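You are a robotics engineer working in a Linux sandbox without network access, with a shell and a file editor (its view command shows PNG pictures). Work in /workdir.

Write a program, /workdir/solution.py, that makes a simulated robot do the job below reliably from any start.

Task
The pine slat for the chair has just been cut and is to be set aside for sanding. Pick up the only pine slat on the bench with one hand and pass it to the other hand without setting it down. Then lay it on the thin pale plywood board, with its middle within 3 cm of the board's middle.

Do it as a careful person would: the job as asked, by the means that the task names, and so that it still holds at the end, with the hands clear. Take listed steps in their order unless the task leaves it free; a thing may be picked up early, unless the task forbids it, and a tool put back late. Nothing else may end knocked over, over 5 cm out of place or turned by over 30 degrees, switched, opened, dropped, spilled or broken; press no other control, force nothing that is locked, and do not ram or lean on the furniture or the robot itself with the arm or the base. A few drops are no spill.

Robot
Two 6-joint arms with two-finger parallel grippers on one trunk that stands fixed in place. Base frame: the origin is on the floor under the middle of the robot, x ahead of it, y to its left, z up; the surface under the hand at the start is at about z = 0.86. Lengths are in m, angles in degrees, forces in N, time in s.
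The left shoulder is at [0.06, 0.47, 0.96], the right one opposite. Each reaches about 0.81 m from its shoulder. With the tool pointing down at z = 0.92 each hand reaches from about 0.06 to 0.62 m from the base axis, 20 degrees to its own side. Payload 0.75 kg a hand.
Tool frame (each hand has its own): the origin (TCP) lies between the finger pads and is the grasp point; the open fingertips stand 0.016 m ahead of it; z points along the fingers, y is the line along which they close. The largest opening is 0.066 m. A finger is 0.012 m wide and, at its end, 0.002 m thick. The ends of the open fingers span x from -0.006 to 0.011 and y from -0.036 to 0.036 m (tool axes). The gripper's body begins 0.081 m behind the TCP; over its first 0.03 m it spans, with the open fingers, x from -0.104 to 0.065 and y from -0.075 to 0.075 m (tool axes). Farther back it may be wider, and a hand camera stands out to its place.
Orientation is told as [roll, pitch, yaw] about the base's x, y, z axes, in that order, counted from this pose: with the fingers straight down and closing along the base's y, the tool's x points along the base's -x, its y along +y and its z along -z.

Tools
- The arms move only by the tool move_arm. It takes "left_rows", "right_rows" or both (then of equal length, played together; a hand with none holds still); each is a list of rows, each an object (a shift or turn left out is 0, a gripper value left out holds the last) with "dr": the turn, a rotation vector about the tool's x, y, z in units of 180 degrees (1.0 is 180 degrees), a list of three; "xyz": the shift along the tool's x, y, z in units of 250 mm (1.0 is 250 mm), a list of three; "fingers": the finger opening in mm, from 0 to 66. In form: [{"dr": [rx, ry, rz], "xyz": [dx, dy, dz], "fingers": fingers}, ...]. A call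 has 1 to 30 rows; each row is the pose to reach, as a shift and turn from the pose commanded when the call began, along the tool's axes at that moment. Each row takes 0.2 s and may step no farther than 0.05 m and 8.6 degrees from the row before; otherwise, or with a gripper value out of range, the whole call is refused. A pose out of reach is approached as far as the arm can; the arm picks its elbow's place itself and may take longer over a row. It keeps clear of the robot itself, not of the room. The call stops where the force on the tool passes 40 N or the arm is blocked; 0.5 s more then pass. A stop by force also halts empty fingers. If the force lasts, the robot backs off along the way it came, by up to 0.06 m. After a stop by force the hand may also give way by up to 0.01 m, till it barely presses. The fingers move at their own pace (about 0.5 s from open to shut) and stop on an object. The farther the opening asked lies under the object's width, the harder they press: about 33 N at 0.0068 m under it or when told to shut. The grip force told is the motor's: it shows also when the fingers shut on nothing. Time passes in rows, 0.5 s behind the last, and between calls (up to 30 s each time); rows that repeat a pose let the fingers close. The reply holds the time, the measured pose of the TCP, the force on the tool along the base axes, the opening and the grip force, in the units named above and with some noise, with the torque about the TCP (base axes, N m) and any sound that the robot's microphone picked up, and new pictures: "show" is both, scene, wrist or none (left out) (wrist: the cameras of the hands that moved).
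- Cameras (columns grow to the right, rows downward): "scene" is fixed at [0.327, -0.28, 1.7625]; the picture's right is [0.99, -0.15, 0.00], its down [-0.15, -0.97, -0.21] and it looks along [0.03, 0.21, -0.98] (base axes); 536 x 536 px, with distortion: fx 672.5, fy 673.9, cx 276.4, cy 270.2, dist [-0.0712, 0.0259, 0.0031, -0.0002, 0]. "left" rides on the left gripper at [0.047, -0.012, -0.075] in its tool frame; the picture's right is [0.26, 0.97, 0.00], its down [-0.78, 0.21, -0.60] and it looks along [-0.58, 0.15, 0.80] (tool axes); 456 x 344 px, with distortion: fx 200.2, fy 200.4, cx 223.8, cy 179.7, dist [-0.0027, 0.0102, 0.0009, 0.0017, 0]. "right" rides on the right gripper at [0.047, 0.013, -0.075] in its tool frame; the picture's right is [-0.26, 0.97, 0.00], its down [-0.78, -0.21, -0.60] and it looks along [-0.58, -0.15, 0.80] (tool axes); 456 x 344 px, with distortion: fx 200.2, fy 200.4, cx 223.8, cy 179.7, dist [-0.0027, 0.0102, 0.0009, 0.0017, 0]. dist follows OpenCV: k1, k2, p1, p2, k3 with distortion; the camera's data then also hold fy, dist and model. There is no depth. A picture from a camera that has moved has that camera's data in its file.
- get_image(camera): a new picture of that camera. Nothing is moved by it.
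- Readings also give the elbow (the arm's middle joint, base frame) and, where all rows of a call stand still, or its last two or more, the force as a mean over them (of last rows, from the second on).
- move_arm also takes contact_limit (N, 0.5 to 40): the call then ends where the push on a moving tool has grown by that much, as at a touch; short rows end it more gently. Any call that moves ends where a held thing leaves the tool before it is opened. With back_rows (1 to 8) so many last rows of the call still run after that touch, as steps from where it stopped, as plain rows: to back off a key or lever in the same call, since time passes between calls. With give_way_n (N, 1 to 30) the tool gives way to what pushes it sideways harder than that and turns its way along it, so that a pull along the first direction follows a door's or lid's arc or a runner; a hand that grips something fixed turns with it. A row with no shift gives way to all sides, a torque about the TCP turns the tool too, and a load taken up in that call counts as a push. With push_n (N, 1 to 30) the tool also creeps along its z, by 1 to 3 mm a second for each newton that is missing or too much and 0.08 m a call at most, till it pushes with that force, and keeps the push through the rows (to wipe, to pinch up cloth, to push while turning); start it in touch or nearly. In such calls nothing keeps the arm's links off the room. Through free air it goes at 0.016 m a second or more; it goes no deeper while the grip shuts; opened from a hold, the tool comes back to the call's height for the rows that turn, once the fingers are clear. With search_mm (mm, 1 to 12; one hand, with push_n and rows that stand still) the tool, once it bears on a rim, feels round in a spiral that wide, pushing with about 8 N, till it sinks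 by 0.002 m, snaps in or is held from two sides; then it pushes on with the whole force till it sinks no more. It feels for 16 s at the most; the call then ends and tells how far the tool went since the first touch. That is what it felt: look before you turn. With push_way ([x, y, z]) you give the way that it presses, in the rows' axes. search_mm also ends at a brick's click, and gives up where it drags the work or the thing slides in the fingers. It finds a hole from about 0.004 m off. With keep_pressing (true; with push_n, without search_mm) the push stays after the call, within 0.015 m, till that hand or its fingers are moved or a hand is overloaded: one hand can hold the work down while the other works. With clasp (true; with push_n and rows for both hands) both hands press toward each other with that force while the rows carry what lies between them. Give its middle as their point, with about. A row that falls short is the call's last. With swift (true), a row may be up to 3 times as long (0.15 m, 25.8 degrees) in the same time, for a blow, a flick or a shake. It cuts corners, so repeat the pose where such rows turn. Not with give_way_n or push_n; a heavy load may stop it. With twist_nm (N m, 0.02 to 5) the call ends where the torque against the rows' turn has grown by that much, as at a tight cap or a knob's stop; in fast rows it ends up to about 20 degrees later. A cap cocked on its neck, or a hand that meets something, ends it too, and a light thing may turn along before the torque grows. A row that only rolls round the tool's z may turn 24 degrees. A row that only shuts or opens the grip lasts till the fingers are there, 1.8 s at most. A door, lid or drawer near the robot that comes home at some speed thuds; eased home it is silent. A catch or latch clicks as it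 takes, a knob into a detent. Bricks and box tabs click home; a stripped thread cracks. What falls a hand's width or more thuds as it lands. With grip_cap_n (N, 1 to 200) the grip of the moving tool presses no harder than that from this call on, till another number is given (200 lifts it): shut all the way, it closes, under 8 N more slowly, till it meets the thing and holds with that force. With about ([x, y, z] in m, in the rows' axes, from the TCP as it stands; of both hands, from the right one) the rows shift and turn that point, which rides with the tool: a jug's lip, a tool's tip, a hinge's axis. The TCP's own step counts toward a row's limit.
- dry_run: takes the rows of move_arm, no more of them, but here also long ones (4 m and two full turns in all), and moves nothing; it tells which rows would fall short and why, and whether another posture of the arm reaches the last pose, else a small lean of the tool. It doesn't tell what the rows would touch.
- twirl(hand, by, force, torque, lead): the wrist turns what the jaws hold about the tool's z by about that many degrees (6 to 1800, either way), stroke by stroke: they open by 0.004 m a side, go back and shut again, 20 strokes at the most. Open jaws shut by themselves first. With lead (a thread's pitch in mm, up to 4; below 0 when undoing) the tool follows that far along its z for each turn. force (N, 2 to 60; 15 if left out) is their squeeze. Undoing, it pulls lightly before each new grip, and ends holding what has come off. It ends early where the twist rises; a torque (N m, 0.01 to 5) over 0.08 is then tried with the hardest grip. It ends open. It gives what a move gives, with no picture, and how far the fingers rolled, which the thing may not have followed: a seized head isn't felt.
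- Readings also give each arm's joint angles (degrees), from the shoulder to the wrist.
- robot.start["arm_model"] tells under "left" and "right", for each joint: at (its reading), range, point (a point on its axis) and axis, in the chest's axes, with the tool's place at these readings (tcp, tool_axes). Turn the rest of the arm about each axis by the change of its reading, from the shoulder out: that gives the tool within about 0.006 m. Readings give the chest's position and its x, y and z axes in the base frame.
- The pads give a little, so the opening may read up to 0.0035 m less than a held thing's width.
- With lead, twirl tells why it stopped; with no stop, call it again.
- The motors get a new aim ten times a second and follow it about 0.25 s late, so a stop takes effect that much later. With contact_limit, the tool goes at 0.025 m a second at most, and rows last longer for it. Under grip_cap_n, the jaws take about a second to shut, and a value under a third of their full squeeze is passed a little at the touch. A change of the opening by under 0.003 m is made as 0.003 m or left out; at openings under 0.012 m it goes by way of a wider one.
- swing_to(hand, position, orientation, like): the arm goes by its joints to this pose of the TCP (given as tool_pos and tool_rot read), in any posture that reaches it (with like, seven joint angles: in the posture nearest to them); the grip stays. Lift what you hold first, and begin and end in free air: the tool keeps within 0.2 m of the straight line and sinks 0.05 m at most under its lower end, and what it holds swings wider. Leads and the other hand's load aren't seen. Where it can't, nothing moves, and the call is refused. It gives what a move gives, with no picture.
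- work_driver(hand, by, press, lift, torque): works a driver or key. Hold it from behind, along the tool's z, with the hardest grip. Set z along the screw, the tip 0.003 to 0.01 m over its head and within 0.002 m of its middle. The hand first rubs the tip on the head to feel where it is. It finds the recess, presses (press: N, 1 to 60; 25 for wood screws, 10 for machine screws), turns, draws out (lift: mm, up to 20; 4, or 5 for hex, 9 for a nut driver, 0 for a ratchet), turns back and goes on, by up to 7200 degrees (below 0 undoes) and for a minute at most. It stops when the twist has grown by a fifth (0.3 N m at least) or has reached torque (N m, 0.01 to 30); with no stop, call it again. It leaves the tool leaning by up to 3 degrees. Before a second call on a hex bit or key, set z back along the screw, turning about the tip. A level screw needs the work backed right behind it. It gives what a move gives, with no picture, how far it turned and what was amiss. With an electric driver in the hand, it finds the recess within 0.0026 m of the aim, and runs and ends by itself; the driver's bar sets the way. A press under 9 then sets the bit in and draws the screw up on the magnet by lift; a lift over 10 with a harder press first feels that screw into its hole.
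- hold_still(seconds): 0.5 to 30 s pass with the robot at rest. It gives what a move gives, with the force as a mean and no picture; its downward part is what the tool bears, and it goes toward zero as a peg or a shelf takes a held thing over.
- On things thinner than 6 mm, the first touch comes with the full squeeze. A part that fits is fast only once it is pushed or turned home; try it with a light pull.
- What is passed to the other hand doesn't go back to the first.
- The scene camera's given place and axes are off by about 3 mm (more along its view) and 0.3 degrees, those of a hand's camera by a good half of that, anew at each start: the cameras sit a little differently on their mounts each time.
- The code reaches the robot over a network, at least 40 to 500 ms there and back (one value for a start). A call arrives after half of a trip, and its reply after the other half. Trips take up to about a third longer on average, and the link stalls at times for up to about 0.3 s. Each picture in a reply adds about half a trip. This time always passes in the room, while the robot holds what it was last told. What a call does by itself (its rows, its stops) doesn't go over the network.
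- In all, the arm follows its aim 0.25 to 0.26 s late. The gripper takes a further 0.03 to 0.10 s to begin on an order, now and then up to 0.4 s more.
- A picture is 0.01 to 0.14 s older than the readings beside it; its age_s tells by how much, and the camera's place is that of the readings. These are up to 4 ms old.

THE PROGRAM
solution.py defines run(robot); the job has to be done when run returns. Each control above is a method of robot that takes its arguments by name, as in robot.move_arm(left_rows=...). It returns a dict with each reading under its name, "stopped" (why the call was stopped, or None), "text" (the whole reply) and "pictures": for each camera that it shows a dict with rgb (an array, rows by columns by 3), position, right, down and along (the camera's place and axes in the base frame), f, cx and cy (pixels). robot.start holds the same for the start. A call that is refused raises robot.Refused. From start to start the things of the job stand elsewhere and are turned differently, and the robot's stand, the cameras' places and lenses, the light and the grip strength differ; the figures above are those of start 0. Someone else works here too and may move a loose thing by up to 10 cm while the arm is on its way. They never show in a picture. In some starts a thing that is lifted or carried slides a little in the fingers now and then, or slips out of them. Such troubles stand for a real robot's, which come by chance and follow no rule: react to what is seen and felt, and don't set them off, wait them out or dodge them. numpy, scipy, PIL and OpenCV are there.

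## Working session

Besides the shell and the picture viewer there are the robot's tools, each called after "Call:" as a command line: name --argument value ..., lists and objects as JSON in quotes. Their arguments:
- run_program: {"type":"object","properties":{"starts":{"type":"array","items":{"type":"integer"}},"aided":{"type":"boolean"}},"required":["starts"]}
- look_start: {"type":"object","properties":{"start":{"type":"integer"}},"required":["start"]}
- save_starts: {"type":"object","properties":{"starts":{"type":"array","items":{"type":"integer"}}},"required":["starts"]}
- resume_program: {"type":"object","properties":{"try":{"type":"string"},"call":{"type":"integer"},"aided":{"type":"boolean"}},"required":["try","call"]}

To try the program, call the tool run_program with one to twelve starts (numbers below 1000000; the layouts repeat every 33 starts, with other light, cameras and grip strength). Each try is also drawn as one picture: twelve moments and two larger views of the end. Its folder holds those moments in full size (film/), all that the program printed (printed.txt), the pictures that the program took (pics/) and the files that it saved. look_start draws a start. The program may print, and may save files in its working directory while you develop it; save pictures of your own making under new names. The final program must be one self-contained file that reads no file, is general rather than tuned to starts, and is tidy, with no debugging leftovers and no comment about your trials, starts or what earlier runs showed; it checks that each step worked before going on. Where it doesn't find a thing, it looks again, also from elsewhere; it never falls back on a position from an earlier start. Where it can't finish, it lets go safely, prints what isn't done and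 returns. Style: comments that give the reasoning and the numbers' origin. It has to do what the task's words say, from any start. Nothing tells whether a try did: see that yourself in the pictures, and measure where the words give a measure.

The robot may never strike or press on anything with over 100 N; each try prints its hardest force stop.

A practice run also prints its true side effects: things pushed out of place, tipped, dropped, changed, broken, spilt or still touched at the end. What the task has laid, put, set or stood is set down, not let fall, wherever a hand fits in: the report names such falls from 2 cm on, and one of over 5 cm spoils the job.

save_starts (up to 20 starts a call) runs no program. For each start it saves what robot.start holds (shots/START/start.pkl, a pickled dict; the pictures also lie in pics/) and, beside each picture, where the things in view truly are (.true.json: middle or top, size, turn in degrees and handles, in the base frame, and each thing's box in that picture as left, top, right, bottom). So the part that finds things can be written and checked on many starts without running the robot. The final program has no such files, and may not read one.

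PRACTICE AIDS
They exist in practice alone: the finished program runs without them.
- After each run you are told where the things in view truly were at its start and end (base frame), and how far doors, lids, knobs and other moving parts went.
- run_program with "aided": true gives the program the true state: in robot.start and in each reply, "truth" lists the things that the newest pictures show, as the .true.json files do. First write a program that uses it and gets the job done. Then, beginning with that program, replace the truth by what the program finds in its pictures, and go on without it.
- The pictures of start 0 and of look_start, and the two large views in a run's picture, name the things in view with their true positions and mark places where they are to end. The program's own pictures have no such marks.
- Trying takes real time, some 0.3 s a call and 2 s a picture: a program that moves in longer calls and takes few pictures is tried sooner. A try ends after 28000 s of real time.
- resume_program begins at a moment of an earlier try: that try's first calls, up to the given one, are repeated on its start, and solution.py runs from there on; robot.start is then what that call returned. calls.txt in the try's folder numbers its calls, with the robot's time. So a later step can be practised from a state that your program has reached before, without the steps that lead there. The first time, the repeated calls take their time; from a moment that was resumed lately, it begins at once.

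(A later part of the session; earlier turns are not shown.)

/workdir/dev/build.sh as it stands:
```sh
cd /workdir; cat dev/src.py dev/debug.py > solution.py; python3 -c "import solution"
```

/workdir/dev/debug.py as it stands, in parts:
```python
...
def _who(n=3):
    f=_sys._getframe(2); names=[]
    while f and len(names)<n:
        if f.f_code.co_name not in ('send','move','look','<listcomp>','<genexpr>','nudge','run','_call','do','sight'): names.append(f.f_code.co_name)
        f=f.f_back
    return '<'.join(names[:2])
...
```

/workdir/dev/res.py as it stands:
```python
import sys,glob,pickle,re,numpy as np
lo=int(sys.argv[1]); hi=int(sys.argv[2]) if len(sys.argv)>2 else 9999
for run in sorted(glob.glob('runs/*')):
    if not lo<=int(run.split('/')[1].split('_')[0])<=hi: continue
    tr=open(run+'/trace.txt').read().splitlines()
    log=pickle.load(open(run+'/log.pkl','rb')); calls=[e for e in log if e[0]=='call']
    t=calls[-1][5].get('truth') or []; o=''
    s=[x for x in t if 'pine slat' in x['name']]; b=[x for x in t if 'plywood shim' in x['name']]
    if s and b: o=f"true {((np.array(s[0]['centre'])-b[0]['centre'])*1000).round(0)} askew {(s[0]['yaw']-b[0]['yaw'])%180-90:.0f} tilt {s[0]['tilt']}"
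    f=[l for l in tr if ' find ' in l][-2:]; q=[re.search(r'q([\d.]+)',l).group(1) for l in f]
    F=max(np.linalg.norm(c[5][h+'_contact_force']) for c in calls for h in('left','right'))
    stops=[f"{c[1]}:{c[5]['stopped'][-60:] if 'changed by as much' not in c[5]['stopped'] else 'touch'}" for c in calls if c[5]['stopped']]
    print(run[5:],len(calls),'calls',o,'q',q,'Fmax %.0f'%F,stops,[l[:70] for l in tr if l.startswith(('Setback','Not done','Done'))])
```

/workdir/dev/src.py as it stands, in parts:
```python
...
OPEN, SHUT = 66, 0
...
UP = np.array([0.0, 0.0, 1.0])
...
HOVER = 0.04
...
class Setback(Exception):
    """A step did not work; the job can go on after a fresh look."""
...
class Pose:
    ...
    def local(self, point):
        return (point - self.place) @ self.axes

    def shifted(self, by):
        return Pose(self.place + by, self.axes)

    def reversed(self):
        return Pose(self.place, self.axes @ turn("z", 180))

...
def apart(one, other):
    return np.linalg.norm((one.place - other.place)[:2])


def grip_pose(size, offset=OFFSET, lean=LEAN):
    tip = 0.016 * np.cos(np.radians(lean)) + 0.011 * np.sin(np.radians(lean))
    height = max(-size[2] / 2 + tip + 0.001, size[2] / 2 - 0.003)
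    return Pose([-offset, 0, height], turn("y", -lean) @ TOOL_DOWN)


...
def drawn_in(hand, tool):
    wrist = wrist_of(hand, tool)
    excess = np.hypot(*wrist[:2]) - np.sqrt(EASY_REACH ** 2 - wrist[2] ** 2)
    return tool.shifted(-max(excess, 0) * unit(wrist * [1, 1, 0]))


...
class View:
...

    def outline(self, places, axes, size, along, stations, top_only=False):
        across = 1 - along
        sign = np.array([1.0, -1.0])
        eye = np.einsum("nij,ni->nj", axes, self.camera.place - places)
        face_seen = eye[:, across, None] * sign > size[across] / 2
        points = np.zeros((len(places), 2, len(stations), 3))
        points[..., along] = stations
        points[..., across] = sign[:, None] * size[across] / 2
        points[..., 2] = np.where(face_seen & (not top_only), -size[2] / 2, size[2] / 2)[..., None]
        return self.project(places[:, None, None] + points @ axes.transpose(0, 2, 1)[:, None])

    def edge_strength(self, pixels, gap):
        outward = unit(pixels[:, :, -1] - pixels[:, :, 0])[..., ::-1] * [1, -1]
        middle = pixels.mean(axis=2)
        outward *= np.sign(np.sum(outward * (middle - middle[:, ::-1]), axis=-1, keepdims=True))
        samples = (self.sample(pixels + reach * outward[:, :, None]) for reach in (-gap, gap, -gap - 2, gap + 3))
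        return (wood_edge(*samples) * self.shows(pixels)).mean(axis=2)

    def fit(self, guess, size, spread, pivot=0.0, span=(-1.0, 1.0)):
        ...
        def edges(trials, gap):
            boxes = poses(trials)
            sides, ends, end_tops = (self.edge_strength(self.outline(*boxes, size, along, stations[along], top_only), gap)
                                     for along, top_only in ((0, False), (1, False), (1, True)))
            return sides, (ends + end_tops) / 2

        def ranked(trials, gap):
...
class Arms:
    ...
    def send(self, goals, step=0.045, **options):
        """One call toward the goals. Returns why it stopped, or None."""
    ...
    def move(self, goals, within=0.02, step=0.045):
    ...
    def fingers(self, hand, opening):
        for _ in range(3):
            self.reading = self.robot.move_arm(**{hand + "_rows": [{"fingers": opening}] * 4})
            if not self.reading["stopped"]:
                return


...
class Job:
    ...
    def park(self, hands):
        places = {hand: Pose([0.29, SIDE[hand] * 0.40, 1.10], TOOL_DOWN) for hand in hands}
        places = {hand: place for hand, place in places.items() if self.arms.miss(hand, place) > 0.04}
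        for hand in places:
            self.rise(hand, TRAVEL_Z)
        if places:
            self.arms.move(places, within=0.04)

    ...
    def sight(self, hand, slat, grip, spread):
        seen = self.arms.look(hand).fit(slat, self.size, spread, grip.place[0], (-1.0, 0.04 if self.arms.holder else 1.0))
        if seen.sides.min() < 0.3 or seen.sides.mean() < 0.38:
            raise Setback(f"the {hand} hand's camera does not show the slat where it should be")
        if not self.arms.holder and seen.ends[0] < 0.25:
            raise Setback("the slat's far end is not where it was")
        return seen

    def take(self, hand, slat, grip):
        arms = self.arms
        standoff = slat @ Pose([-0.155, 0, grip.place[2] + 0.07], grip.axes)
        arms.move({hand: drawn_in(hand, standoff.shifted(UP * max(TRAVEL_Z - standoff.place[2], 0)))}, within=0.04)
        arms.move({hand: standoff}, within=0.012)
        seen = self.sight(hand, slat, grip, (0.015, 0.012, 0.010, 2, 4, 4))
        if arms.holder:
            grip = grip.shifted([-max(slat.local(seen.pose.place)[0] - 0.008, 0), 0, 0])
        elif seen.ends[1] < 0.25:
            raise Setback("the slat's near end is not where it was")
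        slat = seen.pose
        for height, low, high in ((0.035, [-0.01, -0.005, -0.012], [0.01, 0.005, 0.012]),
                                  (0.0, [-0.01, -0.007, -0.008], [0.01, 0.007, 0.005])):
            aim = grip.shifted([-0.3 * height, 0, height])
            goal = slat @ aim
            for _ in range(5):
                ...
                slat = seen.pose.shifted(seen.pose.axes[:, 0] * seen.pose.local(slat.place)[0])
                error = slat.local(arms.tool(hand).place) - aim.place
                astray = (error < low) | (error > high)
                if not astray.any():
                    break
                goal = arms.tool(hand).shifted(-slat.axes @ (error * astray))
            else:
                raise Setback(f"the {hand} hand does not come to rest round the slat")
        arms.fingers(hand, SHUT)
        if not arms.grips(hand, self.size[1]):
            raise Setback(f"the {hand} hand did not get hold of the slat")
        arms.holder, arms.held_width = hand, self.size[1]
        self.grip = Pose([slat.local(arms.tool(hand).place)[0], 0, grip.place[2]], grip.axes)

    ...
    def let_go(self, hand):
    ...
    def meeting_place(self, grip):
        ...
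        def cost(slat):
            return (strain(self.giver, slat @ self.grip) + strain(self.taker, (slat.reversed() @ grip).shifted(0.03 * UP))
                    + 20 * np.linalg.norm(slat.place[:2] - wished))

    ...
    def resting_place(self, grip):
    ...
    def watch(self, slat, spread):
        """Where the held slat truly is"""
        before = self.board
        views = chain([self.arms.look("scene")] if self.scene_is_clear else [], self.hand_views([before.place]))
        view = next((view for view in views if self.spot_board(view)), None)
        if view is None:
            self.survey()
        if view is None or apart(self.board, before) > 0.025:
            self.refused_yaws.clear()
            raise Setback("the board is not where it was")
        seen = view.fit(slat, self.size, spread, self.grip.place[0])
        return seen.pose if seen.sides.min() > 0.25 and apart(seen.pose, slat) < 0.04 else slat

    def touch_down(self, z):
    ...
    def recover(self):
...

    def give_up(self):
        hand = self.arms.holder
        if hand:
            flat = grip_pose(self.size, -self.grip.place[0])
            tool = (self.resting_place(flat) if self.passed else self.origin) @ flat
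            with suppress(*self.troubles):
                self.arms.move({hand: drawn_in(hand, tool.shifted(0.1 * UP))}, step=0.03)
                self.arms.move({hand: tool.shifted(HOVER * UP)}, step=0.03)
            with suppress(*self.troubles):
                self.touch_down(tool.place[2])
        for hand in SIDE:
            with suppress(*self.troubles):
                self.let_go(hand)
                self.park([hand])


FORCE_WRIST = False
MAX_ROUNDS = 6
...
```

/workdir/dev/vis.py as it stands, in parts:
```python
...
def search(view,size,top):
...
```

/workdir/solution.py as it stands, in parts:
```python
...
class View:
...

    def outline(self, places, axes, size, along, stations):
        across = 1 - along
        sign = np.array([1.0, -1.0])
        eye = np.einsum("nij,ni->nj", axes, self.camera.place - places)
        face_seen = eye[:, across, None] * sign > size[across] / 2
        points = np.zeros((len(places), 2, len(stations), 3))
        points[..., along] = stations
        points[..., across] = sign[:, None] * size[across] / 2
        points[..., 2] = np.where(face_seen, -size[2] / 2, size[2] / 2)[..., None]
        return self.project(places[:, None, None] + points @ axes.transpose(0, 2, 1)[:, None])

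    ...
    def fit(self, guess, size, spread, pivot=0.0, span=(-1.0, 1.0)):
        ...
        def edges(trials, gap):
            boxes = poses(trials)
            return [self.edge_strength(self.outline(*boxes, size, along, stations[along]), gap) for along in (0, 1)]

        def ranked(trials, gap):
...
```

View /workdir/dev/w.png

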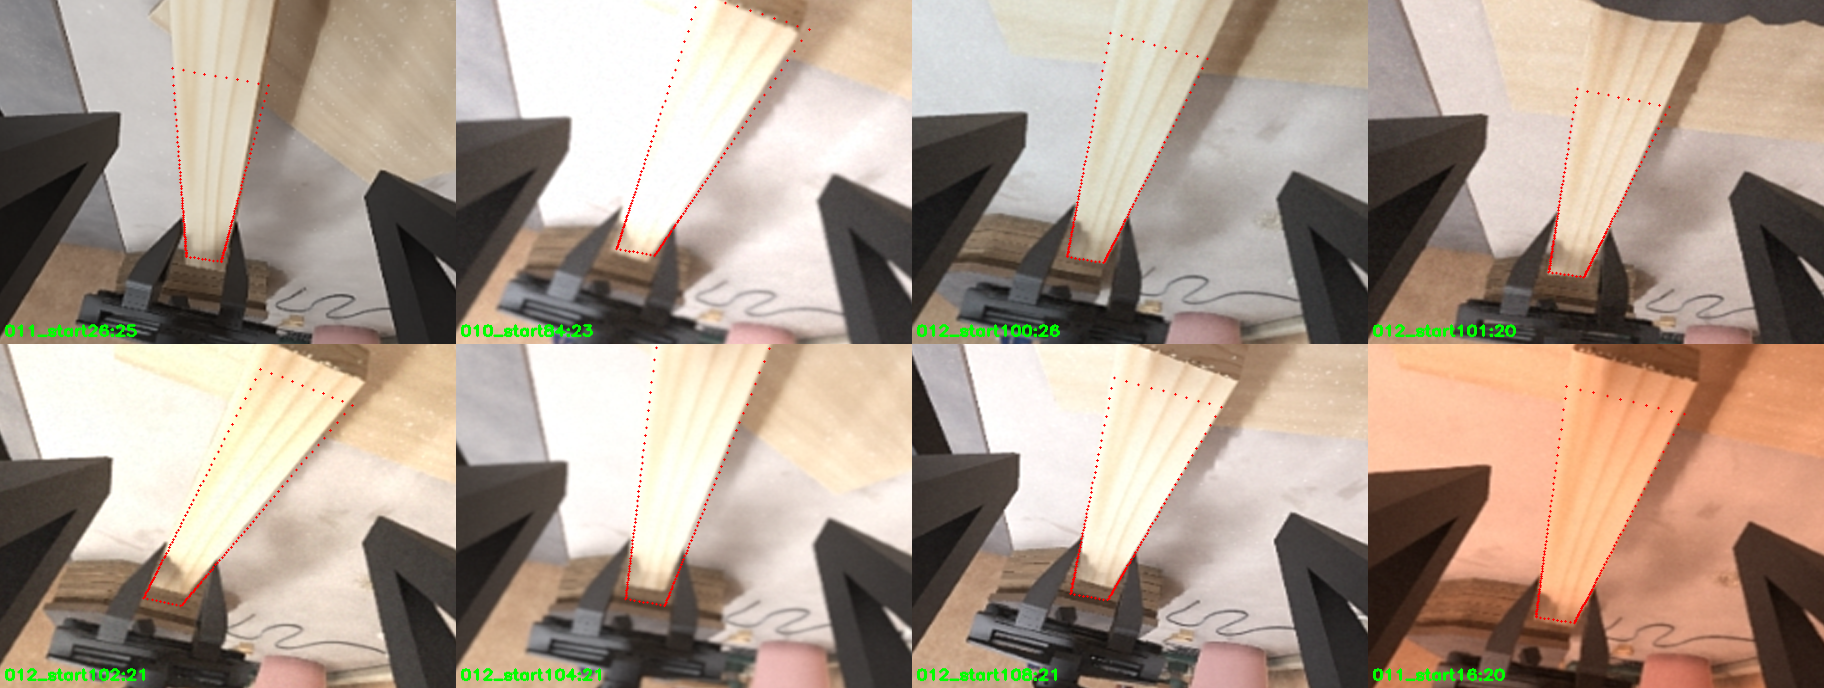

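```bash
cd /workdir && python3 - <<'E'
s=open('dev/src.py').read()
def rep(b,a,n=1):
    global s
    assert s.count(a)==n,(a,s.count(a))
    s=s.replace(a,b)
rep('''    def outline(self, places, axes, size, along, stations):
''','''    def outline(self, places, axes, size, along, stations, top_only=False):
''')
rep('''        points[..., 2] = np.where(face_seen, -size[2] / 2, size[2] / 2)[..., None]
''','''        points[..., 2] = np.where(face_seen & (not top_only), -size[2] / 2, size[2] / 2)[..., None]
''')
rep('''            return [self.edge_strength(self.outline(*boxes, size, along, stations[along]), gap) for along in (0, 1)]
''','''            sides, ends, end_tops = (self.edge_strength(self.outline(*boxes, size, along, stations[along], top_only), gap)
                                     for along, top_only in ((0, False), (1, False), (1, True)))
            return sides, (ends + end_tops) / 2
''')
open('dev/src.py','w').write(s)
E
cat > dev/dr.py <<'E'
import sys,glob,re
lo=int(sys.argv[1])
for run in sorted(glob.glob('runs/*')):
    if int(run[5:8])<lo: continue
    tr=open(run+'/trace.txt').read().splitlines(); o=run[5:].ljust(13); on=False
    for l in tr:
        if 'fingers<take L' in l: on=True; o+=' w'+re.search(r'w([\d.]+) g(\d+)',l).group(1)+' g'+re.search(r' g(\d+)',l).group(1)+' tilt'
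        if on and 'regard_grip<hand_over' in l and 'fit left' in l: o+=' ['+' '.join(re.search(r'tcp\[([^\]]*)\] \[([^\]]*)\]',l).group(1).split()[2:]+re.search(r'tcp\[([^\]]*)\] \[([^\]]*)\]',l).group(2).split()[1:2])+']'
        m=re.search(r' t(\d+)( B|$| STOP)',l)
        if on and m and ('touch_down' not in l): o+=' '+m.group(1)
        if on and 'touch_down' in l: break
    w=[re.search(r' d\[([^\]]*)\]',l).group(1).split()[:2] for l in tr if 'watch<lay_down' in l and ' fit ' in l]
    print(o,w)
E
python3 dev/dr.py 11
```

```text
011_start16   w37.2 g33 tilt 5 5 5 5 5 [9.6 -29.6] 4 4 4 5 5 5 [['-14.3', '-9.7'], ['-2.3', '-3.8']]
011_start26   w37.7 g33 tilt 8 7 7 7 7 [9.2 -30.5] 5 5 5 5 [['-14.3', '4.7'], ['10.7', '-0.6']]
011_start30   w37.4 g30 tilt 2 2 2 2 [9.2 -32.] 4 4 4 4 [['-17.9', '0.4'], ['12.5', '-1.']]
011_start42   w38.2 g33 tilt 4 10 10 10 11 [10.2 -38.5] 12 12 12 12 15 [['-2.7', '14.7']]
011_start91   w38.1 g29 tilt 1 3 3 3 4 [12.5 -34.2] 7 7 7 7 7 [['-6.7', '1.3'], ['-9.5', '6.']]
011_start98   w37.6 g32 tilt 4 3 3 3 3 [10.8 -29.4] 5 5 5 5 5 [['-10.3', '10.'], ['0.5', '6.9'], ['-5.', '1.2']]
012_start100  w37.4 g26 tilt 6 6 6 6 6 [12.3 -28.2] 4 4 4 4 [['-27.', '1.3'], ['-3.5', '-4.7']]
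012_start101  w37.8 g22 tilt 5 5 5 5 5 [12.4 -30.2] 2 2 2 2 [['-12.1', '10.5'], ['-7.4', '-5.1']]
012_start102  w37.4 g33 tilt 0 0 0 0 1 [14.1 -31.2] 4 3 3 3 [['-12.8', '2.'], ['1.1', '-8.2']]
012_start103  []
012_start104  w37.2 g33 tilt 2 2 2 2 2 [9.8 -32.3] 6 6 6 6 6 6 [['3.1', '-0.7'], ['0.8', '1.8']]
012_start105  w37.2 g32 tilt 5 5 5 5 5 [9.7 -30.3] 6 5 5 5 [['7.8', '11.1'], ['-6.8', '5.5']]
012_start106  w37.9 g25 tilt 3 5 5 5 5 [7.6 -32.9] 2 2 2 1 1 [['-7.4', '-9.4'], ['-11.9', '4.8']]
012_start107  w37.6 g20 tilt 3 3 3 3 [12.6 -30.4] 5 4 4 3 4 [['-1.3', '-13.4'], ['-4.7', '4.1']]
012_start108  w38.3 g33 tilt 3 4 4 4 4 [10.1 -34.6] 9 8 8 8 [['-13.2', '5.3'], ['1.1', '-2.2']]
012_start42   w38.2 g33 tilt 3 5 5 5 5 [11.3 -35.5] 9 9 9 9 9 [['-15.7', '2.3'], ['-2.6', '12.8']]
```

```bash
cd /workdir && python3 - <<'E'
s=open('dev/src.py').read()
def rep(a,b,n=1):
    global s
    assert s.count(a)==n,(a,s.count(a))
    s=s.replace(a,b)
rep('''(-1.0, 0.04 if self.arms.holder else 1.0))''','''(-0.13, 0.04) if self.arms.holder else (-1.0, 1.0))''')
a=s.index("        if arms.holder:\n            grip = grip.shifted"); b=s.index("        arms.fingers(hand, SHUT)")
s=s[:a]+'''        if not arms.holder and seen.ends[1] < 0.25:
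            raise Setback("the slat's near end is not where it was")
        slat = seen.pose.abreast(slat) if arms.holder else seen.pose
        slat = self.approach(hand, slat, grip, 0.035, [-0.01, -0.005, -0.012], [0.01, 0.005, 0.012])
        slat = self.approach(hand, slat, grip, 0.0, [-0.01, -0.007, -0.008], [0.01, 0.007, 0.005])
'''+s[b:]
rep('''    def take(self, hand, slat, grip):
''','''    def approach(self, hand, slat, grip, height, low, high):
        arms = self.arms
        aim = grip.shifted([-0.3 * height, 0, height])
        goal, gain = slat @ aim, 1.0
        for _ in range(8):
            way = goal.place - arms.tool(hand).place
            if arms.send({hand: goal}, step=0.025):
                raise Setback(f"the {hand} hand was stopped on its way to the slat")
            slat = self.sight(hand, slat, grip, (0.010, 0.005, 0.004, 1.5, 2.5, 2)).pose.abreast(slat)
            error = slat.local(arms.tool(hand).place) - aim.place
            correction = -slat.axes @ (error * ((error < low) | (error > high)))
            if not correction.any():
                return slat
            gain = gain / 2 if correction @ way < 0 else min(2 * gain, 1.0)
            goal = arms.tool(hand).shifted(gain * correction)
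        raise Setback(f"the {hand} hand does not come to rest round the slat")

    def take(self, hand, slat, grip):
''')
rep('''    def reversed(self):
''','''    def abreast(self, other):
        return self.shifted(self.axes[:, 0] * self.local(other.place)[0])

    def reversed(self):
''')
rep("(slat.reversed() @ grip).shifted(0.03 * UP))","(slat.reversed() @ grip).shifted(0.05 * UP))")
rep("apart(seen.pose, slat) < 0.04 else slat","apart(seen.pose, slat) < 0.05 else slat")
a=s.index("    def give_up(self):"); b=s.index("FORCE_WRIST = False")
s=s[:a]+'''    def give_up(self):
        for _ in range(3):
            with suppress(*self.troubles):
                self.recover()
                hand = self.arms.holder
                if hand:
                    flat = grip_pose(self.size, -self.grip.place[0])
                    tool = (self.resting_place(flat) if self.passed else self.origin) @ flat
                    self.arms.move({hand: drawn_in(hand, tool.shifted(0.1 * UP))}, step=0.03)
                    self.arms.move({hand: tool.shifted(HOVER * UP)}, step=0.03)
                    self.touch_down(tool.place[2])
                    self.let_go(hand)
                    self.park([hand])
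                return


'''+s[b:]
open('dev/src.py','w').write(s)
d=open('dev/debug.py').read()
d=d.replace("'do','sight')","'do','sight','approach')")
open('dev/debug.py','w').write(d)
E
sh dev/build.sh
```

```text
(no output)
```

Call:
run_program --starts '[103,109,110,111,112,113,114,115,116,117]' --aided true

```text
start 103: the program ran to its end; ended at 110 s after 53 calls; force stops 0; side effects: none; picture: runs/013_start103/film.png
truly, at the start (base frame, m): rough cut pine slat middle [0.497, -0.22, 0.87], turned -22.0 degrees; plywood shim middle [0.517, -0.025, 0.864], turned -104.0 degrees; spare clamp pad middle [0.525, 0.138, 0.974], turned -65.0 degrees; white pail middle [0.63, 0.178, 0.903], turned -90.0 degrees; filler tub lid middle [0.632, 0.315, 0.972], turned -60.0 degrees; wood filler tub middle [0.632, 0.315, 0.917], turned -60.0 degrees
truly, at the end (base frame, m): rough cut pine slat middle [0.517, -0.036, 0.879], turned 174.0 degrees; plywood shim middle [0.516, -0.028, 0.864], turned -104.0 degrees; spare clamp pad middle [0.525, 0.138, 0.974], turned -65.0 degrees
truly, parts that move: toolbox latch turns from 0 (shut) to 100 (open) degrees: 0 at the start, 0 to 0 on the way, 0 at the end; toolbox lid turns from 0 (shut) to 105 (open) degrees: -0 at the start, -0 to -0 on the way, -0 at the end; toolbox handle turns from 0 (shut) to 90 (open) degrees: -0 at the start, -0 to -0 on the way, -0 at the end; blue spray bottle trigger turns from 0 (shut) to 22 (open) degrees: -0 at the start, -0 to -0 on the way, -0 at the end; bar clamp jaw slides from -16 (shut) to 227 (open) mm: -0.6 at the start, -0.6 to -0.6 on the way, -0.6 at the end; bar clamp jaw slides from -10 (shut) to 230 (open) mm: -0.6 at the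 start, -0.6 to -0.6 on the way, -0.6 at the end; bar clamp screw handle turns from -180 (shut) to 1440 (open) degrees: 0 at the start, 0 to 0 on the way, 0 at the end; bar clamp screw handle turns from -180 (shut) to 1440 (open) degrees: 0 at the start, 0 to 0 on the way, 0 at the end
Done.

start 109: the program ran to its end; ended at 99 s after 46 calls; force stops 0; side effects: none; picture: runs/013_start109/film.png
truly, at the start (base frame, m): rough cut pine slat middle [0.462, -0.18, 0.87], turned -22.0 degrees; plywood shim middle [0.367, 0.071, 0.864], turned 92.0 degrees; spare clamp pad middle [0.475, 0.237, 0.974], turned -65.0 degrees; white pail middle [0.58, 0.278, 0.903], turned -90.0 degrees; lacing cord middle [0.701, -0.662, 0.863]; pine offcut middle [0.665, -0.85, 0.87], turned -70.0 degrees; filler tub lid middle [0.582, 0.415, 0.972], turned -60.0 degrees; wood filler tub middle [0.582, 0.415, 0.917], turned -60.0 degrees; pine offcut middle [0.675, -0.92, 0.87], turned -125.0 degrees; alcohol bottle cap middle [0.56, 0.525, 1.014], turned -55.0 degrees
truly, at the end (base frame, m): rough cut pine slat middle [0.377, 0.06, 0.879], turned -168.0 degrees; plywood shim middle [0.369, 0.063, 0.864], turned 92.0 degrees; spare clamp pad middle [0.475, 0.237, 0.974], turned -65.0 degrees; filler tub lid middle [0.582, 0.415, 0.972], turned -60.0 degrees; rubbing alcohol bottle middle [0.56, 0.525, 0.939], turned -55.0 degrees; wood filler tub middle [0.582, 0.415, 0.917], turned -60.0 degrees; white pail middle [0.58, 0.278, 0.903], turned -90.0 degrees; steel lacing needle middle [0.579, -0.568, 0.863], turned 90.0 degrees; bar clamp middle [0.687, 0.421, 1.029], turned 39.0 degrees; bar clamp middle [0.707, 0.397, 1.027], turned 35.0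 degrees
truly, parts that move: toolbox latch turns from 0 (shut) to 100 (open) degrees: 0 at the start, 0 to 0 on the way, 0 at the end; bar clamp jaw slides from -16 (shut) to 227 (open) mm: -0.6 at the start, -0.6 to -0.6 on the way, -0.6 at the end; bar clamp screw handle turns from -180 (shut) to 1440 (open) degrees: 0 at the start, 0 to 0 on the way, 0 at the end; bar clamp jaw slides from -10 (shut) to 230 (open) mm: -0.6 at the start, -0.6 to -0.6 on the way, -0.6 at the end; toolbox handle turns from 0 (shut) to 90 (open) degrees: -0 at the start, -0 to -0 on the way, -0 at the end; blue spray bottle trigger turns from 0 (shut) to 22 (open) degrees: -0 at the start, -0 to -0 on the way, -0 at the end
Done.

start 110: the program ran to its end; ended at 101 s after 44 calls; force stops 0; side effects: none; picture: runs/013_start110/film.png
truly, at the start (base frame, m): rough cut pine slat middle [0.545, -0.223, 0.87], turned -22.0 degrees; plywood shim middle [0.371, -0.001, 0.864], turned 101.0 degrees; spare clamp pad middle [0.475, 0.188, 0.974], turned -65.0 degrees; white pail middle [0.58, 0.228, 0.903], turned -90.0 degrees; steel lacing needle middle [0.579, -0.618, 0.863], turned 90.0 degrees; filler tub lid middle [0.582, 0.365, 0.972], turned -60.0 degrees; wood filler tub middle [0.582, 0.365, 0.917], turned -60.0 degrees; rubbing alcohol bottle middle [0.56, 0.475, 0.939], turned -55.0 degrees; lacing cord middle [0.701, -0.712, 0.863]; grey shop rag middle [0.698, 0.034, 0.874], its own corners [[0.624, 0.096, 0.88], [0.677, 0.035, 0.861], [0.735, -0.052, 0.861], [0.774, 0.068, 0.872]], 40% lying open; pine offcut middle [0.665, -0.9, 0.87], turned -70.0 degrees; bar clamp middle [0.687, 0.371, 1.029], turned 39.0 degrees; bar clamp jaw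 middle [0.679, 0.365, 0.934], slid to -0.0006 (shut -0.016, open 0.227); bar clamp middle [0.707, 0.347, 1.027], turned 35.0 degrees; bar clamp jaw middle [0.698, 0.341, 0.928], slid to -0.0006 (shut -0.01, open 0.23)
truly, at the end (base frame, m): rough cut pine slat middle [0.377, -0.005, 0.879], turned -154.0 degrees; plywood shim middle [0.371, -0.001, 0.864], turned 101.0 degrees; spare clamp pad middle [0.475, 0.188, 0.974], turned -65.0 degrees; wood filler tub middle [0.582, 0.365, 0.917], turned -60.0 degrees; white pail middle [0.58, 0.228, 0.903], turned -90.0 degrees; bar clamp middle [0.687, 0.371, 1.029], turned 39.0 degrees; steel lacing needle middle [0.579, -0.618, 0.863], turned 90.0 degrees; bar clamp middle [0.707, 0.347, 1.027], turned 35.0 degrees; bar clamp jaw middle [0.698, 0.341, 0.928], slid to -0.0006 (shut -0.01, open 0.23)
truly, parts that move: bar clamp jaw slides from -16 (shut) to 227 (open) mm: -0.6 at the start, -0.6 to -0.6 on the way, -0.6 at the end; bar clamp jaw slides from -10 (shut) to 230 (open) mm: -0.6 at the start, -0.6 to -0.6 on the way, -0.6 at the end; bar clamp screw handle turns from -180 (shut) to 1440 (open) degrees: 0 at the start, 0 to 0 on the way, 0 at the end; toolbox latch turns from 0 (shut) to 100 (open) degrees: 0 at the start, 0 to 0 on the way, 0 at the end; toolbox handle turns from 0 (shut) to 90 (open) degrees: -0 at the start, -0 to -0 on the way, -0 at the end; blue spray bottle trigger turns from 0 (shut) to 22 (open) degrees: -0 at the start, -0 to -0 on the way, -0 at the end; toolbox lid turns from 0 (shut) to 105 (open) degrees: -0 at the start, -0 to -0 on the way, -0 at the end
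Done.

start 111: the program ran to its end; ended at 103 s after 47 calls; force stops 0; side effects: none; picture: runs/013_start111/film.png
truly, at the start (base frame, m): rough cut pine slat middle [0.573, -0.135, 0.87], turned -22.0 degrees; plywood shim middle [0.554, 0.112, 0.864], turned -90.0 degrees; spare clamp pad middle [0.575, 0.237, 0.974], turned -65.0 degrees
truly, at the end (base frame, m): rough cut pine slat middle [0.555, 0.107, 0.879], turned -165.0 degrees; plywood shim middle [0.554, 0.112, 0.864], turned -89.0 degrees; spare clamp pad middle [0.575, 0.237, 0.974], turned -65.0 degrees; alcohol bottle cap middle [0.66, 0.525, 1.014], turned -55.0 degrees; filler tub lid middle [0.682, 0.415, 0.972], turned -60.0 degrees; rubbing alcohol bottle middle [0.66, 0.525, 0.939], turned -55.0 degrees; wood filler tub middle [0.682, 0.415, 0.917], turned -60.0 degrees
truly, parts that move: bar clamp jaw slides from -16 (shut) to 227 (open) mm: -0.6 at the start, -0.6 to -0.6 on the way, -0.6 at the end; bar clamp jaw slides from -10 (shut) to 230 (open) mm: -0.6 at the start, -0.6 to -0.6 on the way, -0.6 at the end; bar clamp screw handle turns from -180 (shut) to 1440 (open) degrees: 0 at the start, 0 to 0 on the way, 0 at the end; bar clamp screw handle turns from -180 (shut) to 1440 (open) degrees: 0 at the start, 0 to 0 on the way, 0 at the end
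Done.

start 112: the program ran to its end; ended at 116 s after 51 calls; force stops 0; side effects: none; picture: runs/013_start112/film.png
truly, at the start (base frame, m): rough cut pine slat middle [0.536, -0.109, 0.87], turned -22.0 degrees; plywood shim middle [0.554, 0.062, 0.864], turned -90.0 degrees; spare clamp pad middle [0.575, 0.187, 0.974], turned -65.0 degrees; steel lacing needle middle [0.679, -0.618, 0.863], turned 90.0 degrees; white pail middle [0.68, 0.228, 0.903], turned -90.0 degrees; filler tub lid middle [0.682, 0.365, 0.972], turned -60.0 degrees
truly, at the end (base frame, m): rough cut pine slat middle [0.553, 0.061, 0.879], turned -169.0 degrees; plywood shim middle [0.554, 0.062, 0.864], turned -90.0 degrees; spare clamp pad middle [0.575, 0.187, 0.974], turned -65.0 degrees; filler tub lid middle [0.682, 0.365, 0.972], turned -60.0 degrees; wood filler tub middle [0.682, 0.365, 0.917], turned -60.0 degrees
truly, parts that move: toolbox latch turns from 0 (shut) to 100 (open) degrees: 0 at the start, 0 to 0 on the way, 0 at the end; bar clamp jaw slides from -16 (shut) to 227 (open) mm: -0.6 at the start, -0.6 to -0.6 on the way, -0.6 at the end; bar clamp jaw slides from -10 (shut) to 230 (open) mm: -0.6 at the start, -0.6 to -0.6 on the way, -0.6 at the end; bar clamp screw handle turns from -180 (shut) to 1440 (open) degrees: 0 at the start, 0 to 0 on the way, 0 at the end; bar clamp screw handle turns from -180 (shut) to 1440 (open) degrees: 0 at the start, 0 to 0 on the way, 0 at the end; bar clamp screw handle turns from -180 (shut) to 1440 (open) degrees: 0 at the start, 0 to 0 on the way, 0 at the end
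Done.

start 113: the program ran to its end; ended at 107 s after 51 calls; force stops 0; side effects: none; picture: runs/013_start113/film.png
truly, at the start (base frame, m): rough cut pine slat middle [0.663, -0.235, 0.87], turned -22.0 degrees; plywood shim middle [0.46, 0.019, 0.864], turned 81.0 degrees; spare clamp pad middle [0.575, 0.187, 0.974], turned -65.0 degrees; steel lacing needle middle [0.679, -0.618, 0.863], turned 90.0 degrees; white pail middle [0.68, 0.228, 0.903], turned -90.0 degrees; filler tub lid middle [0.682, 0.365, 0.972], turned -60.0 degrees; wood filler tub middle [0.682, 0.365, 0.917], turned -60.0 degrees
truly, at the end (base frame, m): rough cut pine slat middle [0.455, 0.016, 0.879], turned 177.0 degrees; plywood shim middle [0.458, 0.029, 0.864], turned 80.0 degrees; spare clamp pad middle [0.575, 0.187, 0.974], turned -65.0 degrees
truly, parts that move: toolbox latch turns from 0 (shut) to 100 (open) degrees: 0 at the start, 0 to 0 on the way, 0 at the end
Done.

start 114: the program ran to its end; ended at 110 s after 46 calls; force stops 0; side effects: none; picture: runs/013_start114/film.png
truly, at the start (base frame, m): rough cut pine slat middle [0.497, -0.229, 0.87], turned -22.0 degrees; plywood shim middle [0.501, -0.005, 0.864], turned -79.0 degrees; spare clamp pad middle [0.525, 0.138, 0.974], turned -65.0 degrees; steel lacing needle middle [0.629, -0.668, 0.863], turned 90.0 degrees; white pail middle [0.63, 0.178, 0.903], turned -90.0 degrees; filler tub lid middle [0.632, 0.315, 0.972], turned -60.0 degrees
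truly, at the end (base frame, m): rough cut pine slat middle [0.499, -0.007, 0.879], turned -173.0 degrees; plywood shim middle [0.501, -0.005, 0.864], turned -79.0 degrees; filler tub lid middle [0.632, 0.315, 0.972], turned -60.0 degrees; spare clamp pad middle [0.525, 0.138, 0.974], turned -65.0 degrees; wood filler tub middle [0.632, 0.315, 0.917], turned -60.0 degrees
truly, parts that move: toolbox latch turns from 0 (shut) to 100 (open) degrees: 0 at the start, 0 to 0 on the way, 0 at the end; toolbox handle turns from 0 (shut) to 90 (open) degrees: -0 at the start, -0 to -0 on the way, -0 at the end; toolbox lid turns from 0 (shut) to 105 (open) degrees: -0 at the start, -0 to -0 on the way, -0 at the end; blue spray bottle trigger turns from 0 (shut) to 22 (open) degrees: -0 at the start, -0 to -0 on the way, -0 at the end; bar clamp jaw slides from -16 (shut) to 227 (open) mm: -0.6 at the start, -0.6 to -0.6 on the way, -0.6 at the end; bar clamp jaw slides from -10 (shut) to 230 (open) mm: -0.6 at the start, -0.6 to -0.6 on the way, -0.6 at the end; bar clamp screw handle turns from -180 (shut) to 1440 (open) degrees: 0 at the start, 0 to 0 on the way, 0 at the end; bar clamp screw handle turns from -180 (shut) to 1440 (open) degrees: 0 at the start, 0 to 0 on the way, 0 at the end
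Done.

start 115: the program ran to its end; ended at 107 s after 44 calls; force stops 0; side effects: none; picture: runs/013_start115/film.png
truly, at the start (base frame, m): rough cut pine slat middle [0.468, -0.104, 0.87], turned -22.0 degrees; plywood shim middle [0.454, 0.062, 0.864], turned -90.0 degrees; spare clamp pad middle [0.475, 0.188, 0.974], turned -65.0 degrees; filler tub lid middle [0.582, 0.365, 0.972], turned -60.0 degrees; white pail middle [0.58, 0.228, 0.903], turned -90.0 degrees; wood filler tub middle [0.582, 0.365, 0.917], turned -60.0 degrees; rubbing alcohol bottle middle [0.56, 0.475, 0.939], turned -55.0 degrees; bar clamp middle [0.687, 0.371, 1.029], turned 39.0 degrees; bar clamp jaw middle [0.679, 0.365, 0.934], slid to -0.0006 (shut -0.016, open 0.227); bar clamp middle [0.707, 0.347, 1.027], turned 35.0 degrees; bar clamp jaw middle [0.698, 0.341, 0.928], slid to -0.0006 (shut -0.01, open 0.23); grey shop rag middle [0.698, 0.034, 0.874], its own corners [[0.624, 0.096, 0.88], [0.677, 0.035, 0.861], [0.735, -0.052, 0.861], [0.774, 0.068, 0.872]], 40% lying open; bar clamp screw handle middle [0.713, 0.393, 0.983], turned to 0.0 degrees (shut -180.0, open 1440.0); toolbox latch middle [0.563, 0.593, 1.009], turned to 0.0 degrees (shut 0.0, open 100.0); white spray bottle middle [0.686, 0.441, 0.994], turned -128.0 degrees; bar clamp screw handle middle [0.735, 0.366, 0.977], turned to 0.0 degrees (shut -180.0, open 1440.0)
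truly, at the end (base frame, m): rough cut pine slat middle [0.457, 0.05, 0.879], turned -169.0 degrees; plywood shim middle [0.454, 0.062, 0.864], turned -90.0 degrees; spare clamp pad middle [0.475, 0.188, 0.974], turned -65.0 degrees; filler tub lid middle [0.582, 0.365, 0.972], turned -60.0 degrees; rubbing alcohol bottle middle [0.56, 0.475, 0.939], turned -55.0 degrees; wood filler tub middle [0.582, 0.365, 0.917], turned -60.0 degrees; white pail middle [0.58, 0.228, 0.903], turned -90.0 degrees; toolbox lid middle [0.569, 0.7, 1.049], turned to -0.0 degrees (shut 0.0, open 105.0); bar clamp middle [0.687, 0.371, 1.029], turned 39.0 degrees; bar clamp jaw middle [0.679, 0.365, 0.934], slid to -0.0006 (shut -0.016, open 0.227); bar clamp middle [0.707, 0.347, 1.027], turned 35.0 degrees; bar clamp jaw middle [0.698, 0.341, 0.928], slid to -0.0006 (shut -0.01, open 0.23); black toolbox middle [0.569, 0.7, 0.927], turned -4.0 degrees
truly, parts that move: bar clamp jaw slides from -16 (shut) to 227 (open) mm: -0.6 at the start, -0.6 to -0.6 on the way, -0.6 at the end; bar clamp jaw slides from -10 (shut) to 230 (open) mm: -0.6 at the start, -0.6 to -0.6 on the way, -0.6 at the end; bar clamp screw handle turns from -180 (shut) to 1440 (open) degrees: 0 at the start, 0 to 0 on the way, 0 at the end; toolbox latch turns from 0 (shut) to 100 (open) degrees: 0 at the start, 0 to 0 on the way, 0 at the end; bar clamp screw handle turns from -180 (shut) to 1440 (open) degrees: 0 at the start, 0 to 0 on the way, 0 at the end; toolbox lid turns from 0 (shut) to 105 (open) degrees: -0 at the start, -0 to -0 on the way, -0 at the end; white spray bottle trigger turns from 0 (shut) to 22 (open) degrees: -0 at the start, -0 to -0 on the way, -0 at the end; bar clamp screw handle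 turns from -180 (shut) to 1440 (open) degrees: 0 at the start, 0 to 0 on the way, 0 at the end
Done.

start 116: the program ran to its end; ended at 114 s after 51 calls; force stops 0; side effects: none; picture: runs/013_start116/film.png
truly, at the start (base frame, m): rough cut pine slat middle [0.585, -0.259, 0.87], turned -22.0 degrees; plywood shim middle [0.466, -0.058, 0.864], turned -91.0 degrees; spare clamp pad middle [0.575, 0.137, 0.974], turned -65.0 degrees; white pail middle [0.68, 0.178, 0.903], turned -90.0 degrees; steel lacing needle middle [0.679, -0.668, 0.863], turned 90.0 degrees
truly, at the end (base frame, m): rough cut pine slat middle [0.46, -0.057, 0.879], turned 172.0 degrees; plywood shim middle [0.466, -0.058, 0.864], turned -91.0 degrees; spare clamp pad middle [0.575, 0.137, 0.974], turned -65.0 degrees
truly, parts that move: toolbox latch turns from 0 (shut) to 100 (open) degrees: 0 at the start, 0 to 0 on the way, 0 at the end; toolbox handle turns from 0 (shut) to 90 (open) degrees: -0 at the start, -0 to -0 on the way, -0 at the end
Done.

start 117: the program ran to its end; ended at 107 s after 49 calls; force stops 0; side effects: none; picture: runs/013_start117/film.png
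truly, at the start (base frame, m): rough cut pine slat middle [0.544, -0.096, 0.87], turned -22.0 degrees; plywood shim middle [0.554, 0.112, 0.864], turned -90.0 degrees; spare clamp pad middle [0.575, 0.238, 0.974], turned -65.0 degrees; steel lacing needle middle [0.679, -0.568, 0.863], turned 90.0 degrees; filler tub lid middle [0.682, 0.415, 0.972], turned -60.0 degrees; white pail middle [0.68, 0.278, 0.903], turned -90.0 degrees; alcohol bottle cap middle [0.66, 0.525, 1.014], turned -55.0 degrees; wood filler tub middle [0.682, 0.415, 0.917], turned -60.0 degrees; rubbing alcohol bottle middle [0.66, 0.525, 0.939], turned -55.0 degrees
truly, at the end (base frame, m): rough cut pine slat middle [0.554, 0.121, 0.879], turned -161.0 degrees; plywood shim middle [0.551, 0.12, 0.864], turned -89.0 degrees; spare clamp pad middle [0.575, 0.238, 0.974], turned -65.0 degrees; alcohol bottle cap middle [0.66, 0.525, 1.014], turned -55.0 degrees; filler tub lid middle [0.682, 0.415, 0.972], turned -60.0 degrees; rubbing alcohol bottle middle [0.66, 0.525, 0.939], turned -55.0 degrees; wood filler tub middle [0.682, 0.415, 0.917], turned -60.0 degrees
truly, parts that move: bar clamp jaw slides from -16 (shut) to 227 (open) mm: -0.6 at the start, -0.6 to -0.6 on the way, -0.6 at the end; bar clamp jaw slides from -10 (shut) to 230 (open) mm: -0.6 at the start, -0.6 to -0.6 on the way, -0.6 at the end; bar clamp screw handle turns from -180 (shut) to 1440 (open) degrees: 0 at the start, 0 to 0 on the way, 0 at the end; bar clamp screw handle turns from -180 (shut) to 1440 (open) degrees: 0 at the start, 0 to 0 on the way, 0 at the end
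Done.
```

```bash
cd /workdir && cp dev/src.py dev/src_v2.py; python3 dev/res.py 13 | cut -c1-220; python3 dev/dr.py 13; for s in 113 117 109; do echo == $s; grep -A14 "watch<lay_down" runs/013_start$s/trace.txt | grep -v find | tail -16 | cut -c1-190; done
```

```text
013_start103 53 calls true [ 1. -8. 15.] askew 8 tilt 0 q ['0.69', '0.53'] Fmax 32 [] ['Done.']
013_start109 46 calls true [ 8. -3. 15.] askew 10 tilt 0 q ['0.68', '0.47'] Fmax 20 [] ['Done.']
013_start110 44 calls true [ 6. -4. 15.] askew 15 tilt 0 q ['0.67', '0.39'] Fmax 29 [] ['Done.']
013_start111 47 calls true [ 1. -5. 15.] askew 14 tilt 0 q ['0.68', '0.51'] Fmax 29 [] ['Done.']
013_start112 51 calls true [-1. -1. 15.] askew 11 tilt 0 q ['0.65', '0.36'] Fmax 30 [] ['Done.']
013_start113 51 calls true [ -3. -13.  15.] askew 7 tilt 0 q ['0.68', '0.42'] Fmax 29 [] ['Done.']
013_start114 46 calls true [-2. -2. 15.] askew -4 tilt 0 q ['0.67', '0.41'] Fmax 30 [] ['Done.']
013_start115 44 calls true [  3. -12.  15.] askew 11 tilt 0 q ['0.68', '0.52'] Fmax 27 [] ['Done.']
013_start116 51 calls true [-6.  1. 15.] askew -7 tilt 0 q ['0.69', '0.41'] Fmax 35 [] ['Done.']
013_start117 49 calls true [ 3.  1. 15.] askew 18 tilt 0 q ['0.67', '0.40'] Fmax 30 [] ['Done.']
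013_start103  w37.2 g32 tilt 4 5 5 5 5 [5.5 -27.9] 3 4 4 4 4 3 [['16.5', '5.9'], ['0.8', '-5.']]
013_start109  w37.4 g33 tilt 1 1 1 1 1 [9. -30.5] 3 2 2 2 [['-1.3', '-2.4'], ['1.1', '-0.2']]
013_start110  w37.2 g32 tilt 3 3 3 3 3 [13.6 -29.4] 2 2 2 2 [['0.9', '10.2'], ['10.1', '-5.9']]
013_start111  w37.3 g33 tilt 4 4 4 4 4 [14.1 -30.3] 1 1 1 0 [['-6.3', '0.1'], ['-1.4', '-1.6']]
013_start112  w37.4 g20 tilt 5 6 6 6 6 [10.4 -32.3] 16 13 13 13 [['8.5', '7.8'], ['0.8', '4.6']]
013_start113  w38.2 g33 tilt 2 1 1 1 [9.7 -31.3] 5 5 5 4 4 4 [['3.8', '-2.8'], ['-2.6', '-0.7']]
013_start114  w37.2 g33 tilt 3 3 4 4 4 [12.6 -30.7] 4 4 4 3 [['17.9', '10.1'], ['5.', '4.']]
013_start115  w37.2 g33 tilt 5 5 5 5 5 [13.4 -29.8] 4 4 4 4 [['-6.', '-1.'], ['-4.1', '-5.6']]
013_start116  w37.4 g34 tilt 10 10 10 9 9 [10. -30.1] 2 4 4 6 3 [['2.4', '-6.1'], ['-1.4', '6.8']]
013_start117  w39.7 g22 tilt 5 25 25 25 25 [8.7 -29.9] 16 11 11 9 [['15.7', '6.5'], ['2.9', '5.3']]
== 113
 38 t82 touch_down<lay_down Lx7 [400.7  16.9 917.2] [ -3.1 -30.9   5.5] F[ 3.  -6.1  5.4] w37.6 g31 S[0.455, 0.01, 0.904] y-180.0 t8
 39 t83 touch_down<lay_down Lx4 [401.4  16.7 910.3] [ -3.2 -31.1   5.5] F[ 0.6 -4.3  6.5] w37.6 g31 S[0.456, 0.01, 0.897] y-180.0 t8
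 40 t85 touch_down<lay_down Lx4 [402.   16.8 902. ] [ -3.2 -31.1   5.6] F[ 1.  -2.   5.6] w37.4 g31 S[0.457, 0.009, 0.891] y180.0 t6
 41 t86 touch_down<lay_down Lx4 [402.2  16.9 894. ] [ -3.3 -31.2   5.7] F[ 0.1 -2.1  5.9] w37.2 g30 S[0.457, 0.009, 0.885] y179.0 t4
 42 t88 touch_down<lay_down Lx4 [402.4  16.6 886.8] [ -3.3 -31.2   5.8] F[ 1.2 -4.4  6.1] w37.2 g30 S[0.457, 0.008, 0.88] y179.0 t3
 43 t89 touch_down<lay_down Lx4 [403.6  15.4 886.5] [ -3.6 -31.6   5.4] F[ 1.3 -5.9 13.3] w37.2 g30 S[0.458, 0.006, 0.88] y179.0 t3
 44 t91 touch_down<lay_down Lx4 [404.6  14.4 886.5] [ -3.9 -32.4   5.4] F[ 1.4 -8.  21.1] w37.2 g30 S[0.459, 0.005, 0.88] y179.0 t3 B[0.461, 0.018, 0.864] y81.0
 45 t92 touch_down<lay_down Lx4 [404.   15.2 886.3] [ -3.1 -32.2   4.4] F[-2.6  6.5  2.9] w37.2 g29 S[0.458, 0.006, 0.88] y178.0 t3
 46 scene  S[0.458, 0.006, 0.88] y178.0 t3
 46    fit scene S watch<lay_down sides[36.3 39.3] ends[57.7 24.6] d[-2.6 -0.7  0. ] ypr[-5.6  0.   0. ] at[466.2   4.9 879. ] -2.8
 47 t99 fingers<let_go Lx4 [402.3  14.4 886.8] [ -3.  -31.9   4.4] F[-0.5  0.7  5.5] w65.6 g0 S[0.457, 0.013, 0.879] y178.0 t0 B[0.46, 0.026, 0.864] y80.0
 48 t101 let_go<lay_down Lx6 [380.9  21.6 932.4] [  0.1 -30.3   3.7] F[-0.7  3.5 -9.5] w66.0 g0 S[0.455, 0.016, 0.879] y177.0 t0 B[0.458, 0.029, 0.864] y80.0
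 49 t103 rise<park Lx7 [ 380.    22.9 1072.5] [ -1.3 -30.9   4.3] F[ -6.8  14.9 -11.4] w66.0 g0 S[0.455, 0.016, 0.879] y177.0 t0
 50 t106 park<survey Lx11 [ 293.6  399.8 1100.7] [-1.6 -0.2 -0.2] F[12.7 -5.   7.3] w66.0 g0 S[0.455, 0.016, 0.879] y177.0 t0
 51 scene  S[0.455, 0.016, 0.879] y177.0 t0
Done.
== 117
 37    fit scene S watch<lay_down sides[40.5 42.7] ends[55.6 29.2] d[15.7  6.5 -1.8] ypr[ 1.5 -0.6 -0. ] at[567.7 116.6 920.9] 15.3
 38 t84 lay_down<advance Lx1 [488.5  87.6 929.4] [ -0.3 -30.2  13.9] F[ 3.4 -1.9  5.5] w37.4 g21 S[0.554, 0.119, 0.902] y-161.0 t9
 39 t86 touch_down<lay_down Lx7 [487.6  85.5 896.7] [ -0.6 -30.5  13.8] F[-1.8  1.8 11.5] w37.4 g21 S[0.555, 0.118, 0.879] y-160.0 t1
 40 t88 touch_down<lay_down Lx4 [488.6  84.4 896.1] [ -0.8 -30.8  13.7] F[-0.5 -1.5 16.6] w37.4 g22 S[0.556, 0.118, 0.879] y-160.0 t0
 41 t89 touch_down<lay_down Lx4 [490.3  83.3 895.6] [ -1.4 -31.5  13.9] F[ 0.5 -5.1 21.4] w37.4 g21 S[0.557, 0.117, 0.879] y-160.0 t0
 42 t91 touch_down<lay_down Lx4 [489.9  84.1 895.9] [ -1.1 -31.2  13.7] F[-6.1 10.4  5.7] w37.4 g22 S[0.557, 0.117, 0.879] y-160.0 t0
 43 scene  S[0.557, 0.117, 0.879] y-160.0 t0
 43    fit scene S watch<lay_down sides[43.  39.3] ends[53.6 30. ] d[2.9 5.3 0. ] ypr[3.2 0.  0. ] at[563.9 118.6 879. ] 16.3
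 44 t98 fingers<let_go Lx4 [488.4  83.2 892.7] [ -0.7 -30.9  13.2] F[ 1.  -2.2  8.9] w65.4 g0 S[0.555, 0.12, 0.879] y-161.0 t0 B[0.553, 0.119, 0.864] y-89.0
 45 t100 let_go<lay_down Lx6 [467.8  83.4 933.4] [  2.8 -28.8  12.3] F[ 0.1  0.  -8.1] w65.9 g0 S[0.554, 0.121, 0.879] y-161.0 t0 B[0.551, 0.12, 0.864] y-89.0
 46 t102 let_go<lay_down Lx4 [467.   78.  967.7] [ -0.7 -30.8  13.4] F[ 0.4 -0.2 -7.8] w65.9 g0 S[0.554, 0.121, 0.879] y-161.0 t0
 47 t103 rise<park Lx6 [ 461.3   85.4 1066.7] [ -1.4 -31.4  13.6] F[-2.9  4.2 -7.3] w65.9 g0 S[0.554, 0.121, 0.879] y-161.0 t0
 48 t106 park<survey Lx10 [ 292.8  401.5 1104. ] [-1.7 -0.6 -0.3] F[11.  -3.8  5.6] w65.9 g0 S[0.554, 0.121, 0.879] y-161.0 t0
 49 scene  S[0.554, 0.121, 0.879] y-161.0 t0
Done.
== 109
 35    fit scene S watch<lay_down sides[33.  42.3] ends[30.  31.7] d[-1.3 -2.4 -1.1] ypr[-0.5 -0.1  0. ] at[362.5  66.  918.6] 14.1
 36 t79 lay_down<advance Lx1 [311.9  59.5 931. ] [  0.1 -30.   14.6] F[-0.9 -0.3  2.8] w37.4 g33 S[0.372, 0.068, 0.925] y-168.0 t2
 37 t81 touch_down<lay_down Lx7 [313.5  58.9 891.1] [  0.1 -30.   14.5] F[ 0.1 -2.2  4.9] w37.4 g33 S[0.373, 0.067, 0.885] y-168.0 t2
 38 t82 touch_down<lay_down Lx4 [314.4  58.1 887.3] [ -0.3 -30.1  14.5] F[-1.3 -3.1  9.8] w37.4 g32 S[0.374, 0.066, 0.879] y-168.0 t0
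 39 t84 touch_down<lay_down Lx4 [315.1  57.9 887.1] [ -0.8 -30.8  14.7] F[-2.6 -5.1 17.6] w37.4 g32 S[0.375, 0.066, 0.879] y-168.0 t0
 40 t85 touch_down<lay_down Lx4 [315.2  58.1 887.3] [ -0.7 -30.9  14.6] F[-2.   3.1  2.6] w37.4 g32 S[0.375, 0.066, 0.879] y-168.0 t0
 41 scene  S[0.375, 0.066, 0.879] y-168.0 t0
 41    fit scene S watch<lay_down sides[40.4 38.5] ends[77.2 31.9] d[ 1.1 -0.2  0. ] ypr[-2.8  0.   0. ] at[374.6  66.9 879. ] 11.5
 42 t92 fingers<let_go Lx4 [315.6  59.5 887.5] [ -0.3 -30.8  14.8] F[-0.4  1.4  5.2] w65.9 g0 S[0.377, 0.059, 0.879] y-168.0 t0 B[0.37, 0.062, 0.864] y92.0
 43 t94 let_go<lay_down Lx6 [295.3  56.2 940.2] [  2.9 -30.5  13.4] F[ 1.2  0.4 -9.2] w65.9 g0 S[0.377, 0.06, 0.879] y-168.0 t0 B[0.369, 0.063, 0.864] y92.0
 44 t96 rise<park Lx6 [ 295.6   60.  1059.3] [  2.9 -30.5  13.3] F[ 0.7 -0.8 -7.6] w65.9 g0 S[0.377, 0.06, 0.879] y-168.0 t0
 45 t98 park<survey Lx10 [ 289.9  403.2 1099.5] [-2.5  0.6 -0.1] F[ 0.9 -1.7 -7.4] w65.9 g0 S[0.377, 0.06, 0.879] y-168.0 t0
 46 scene  S[0.377, 0.06, 0.879] y-168.0 t0
Done.
```

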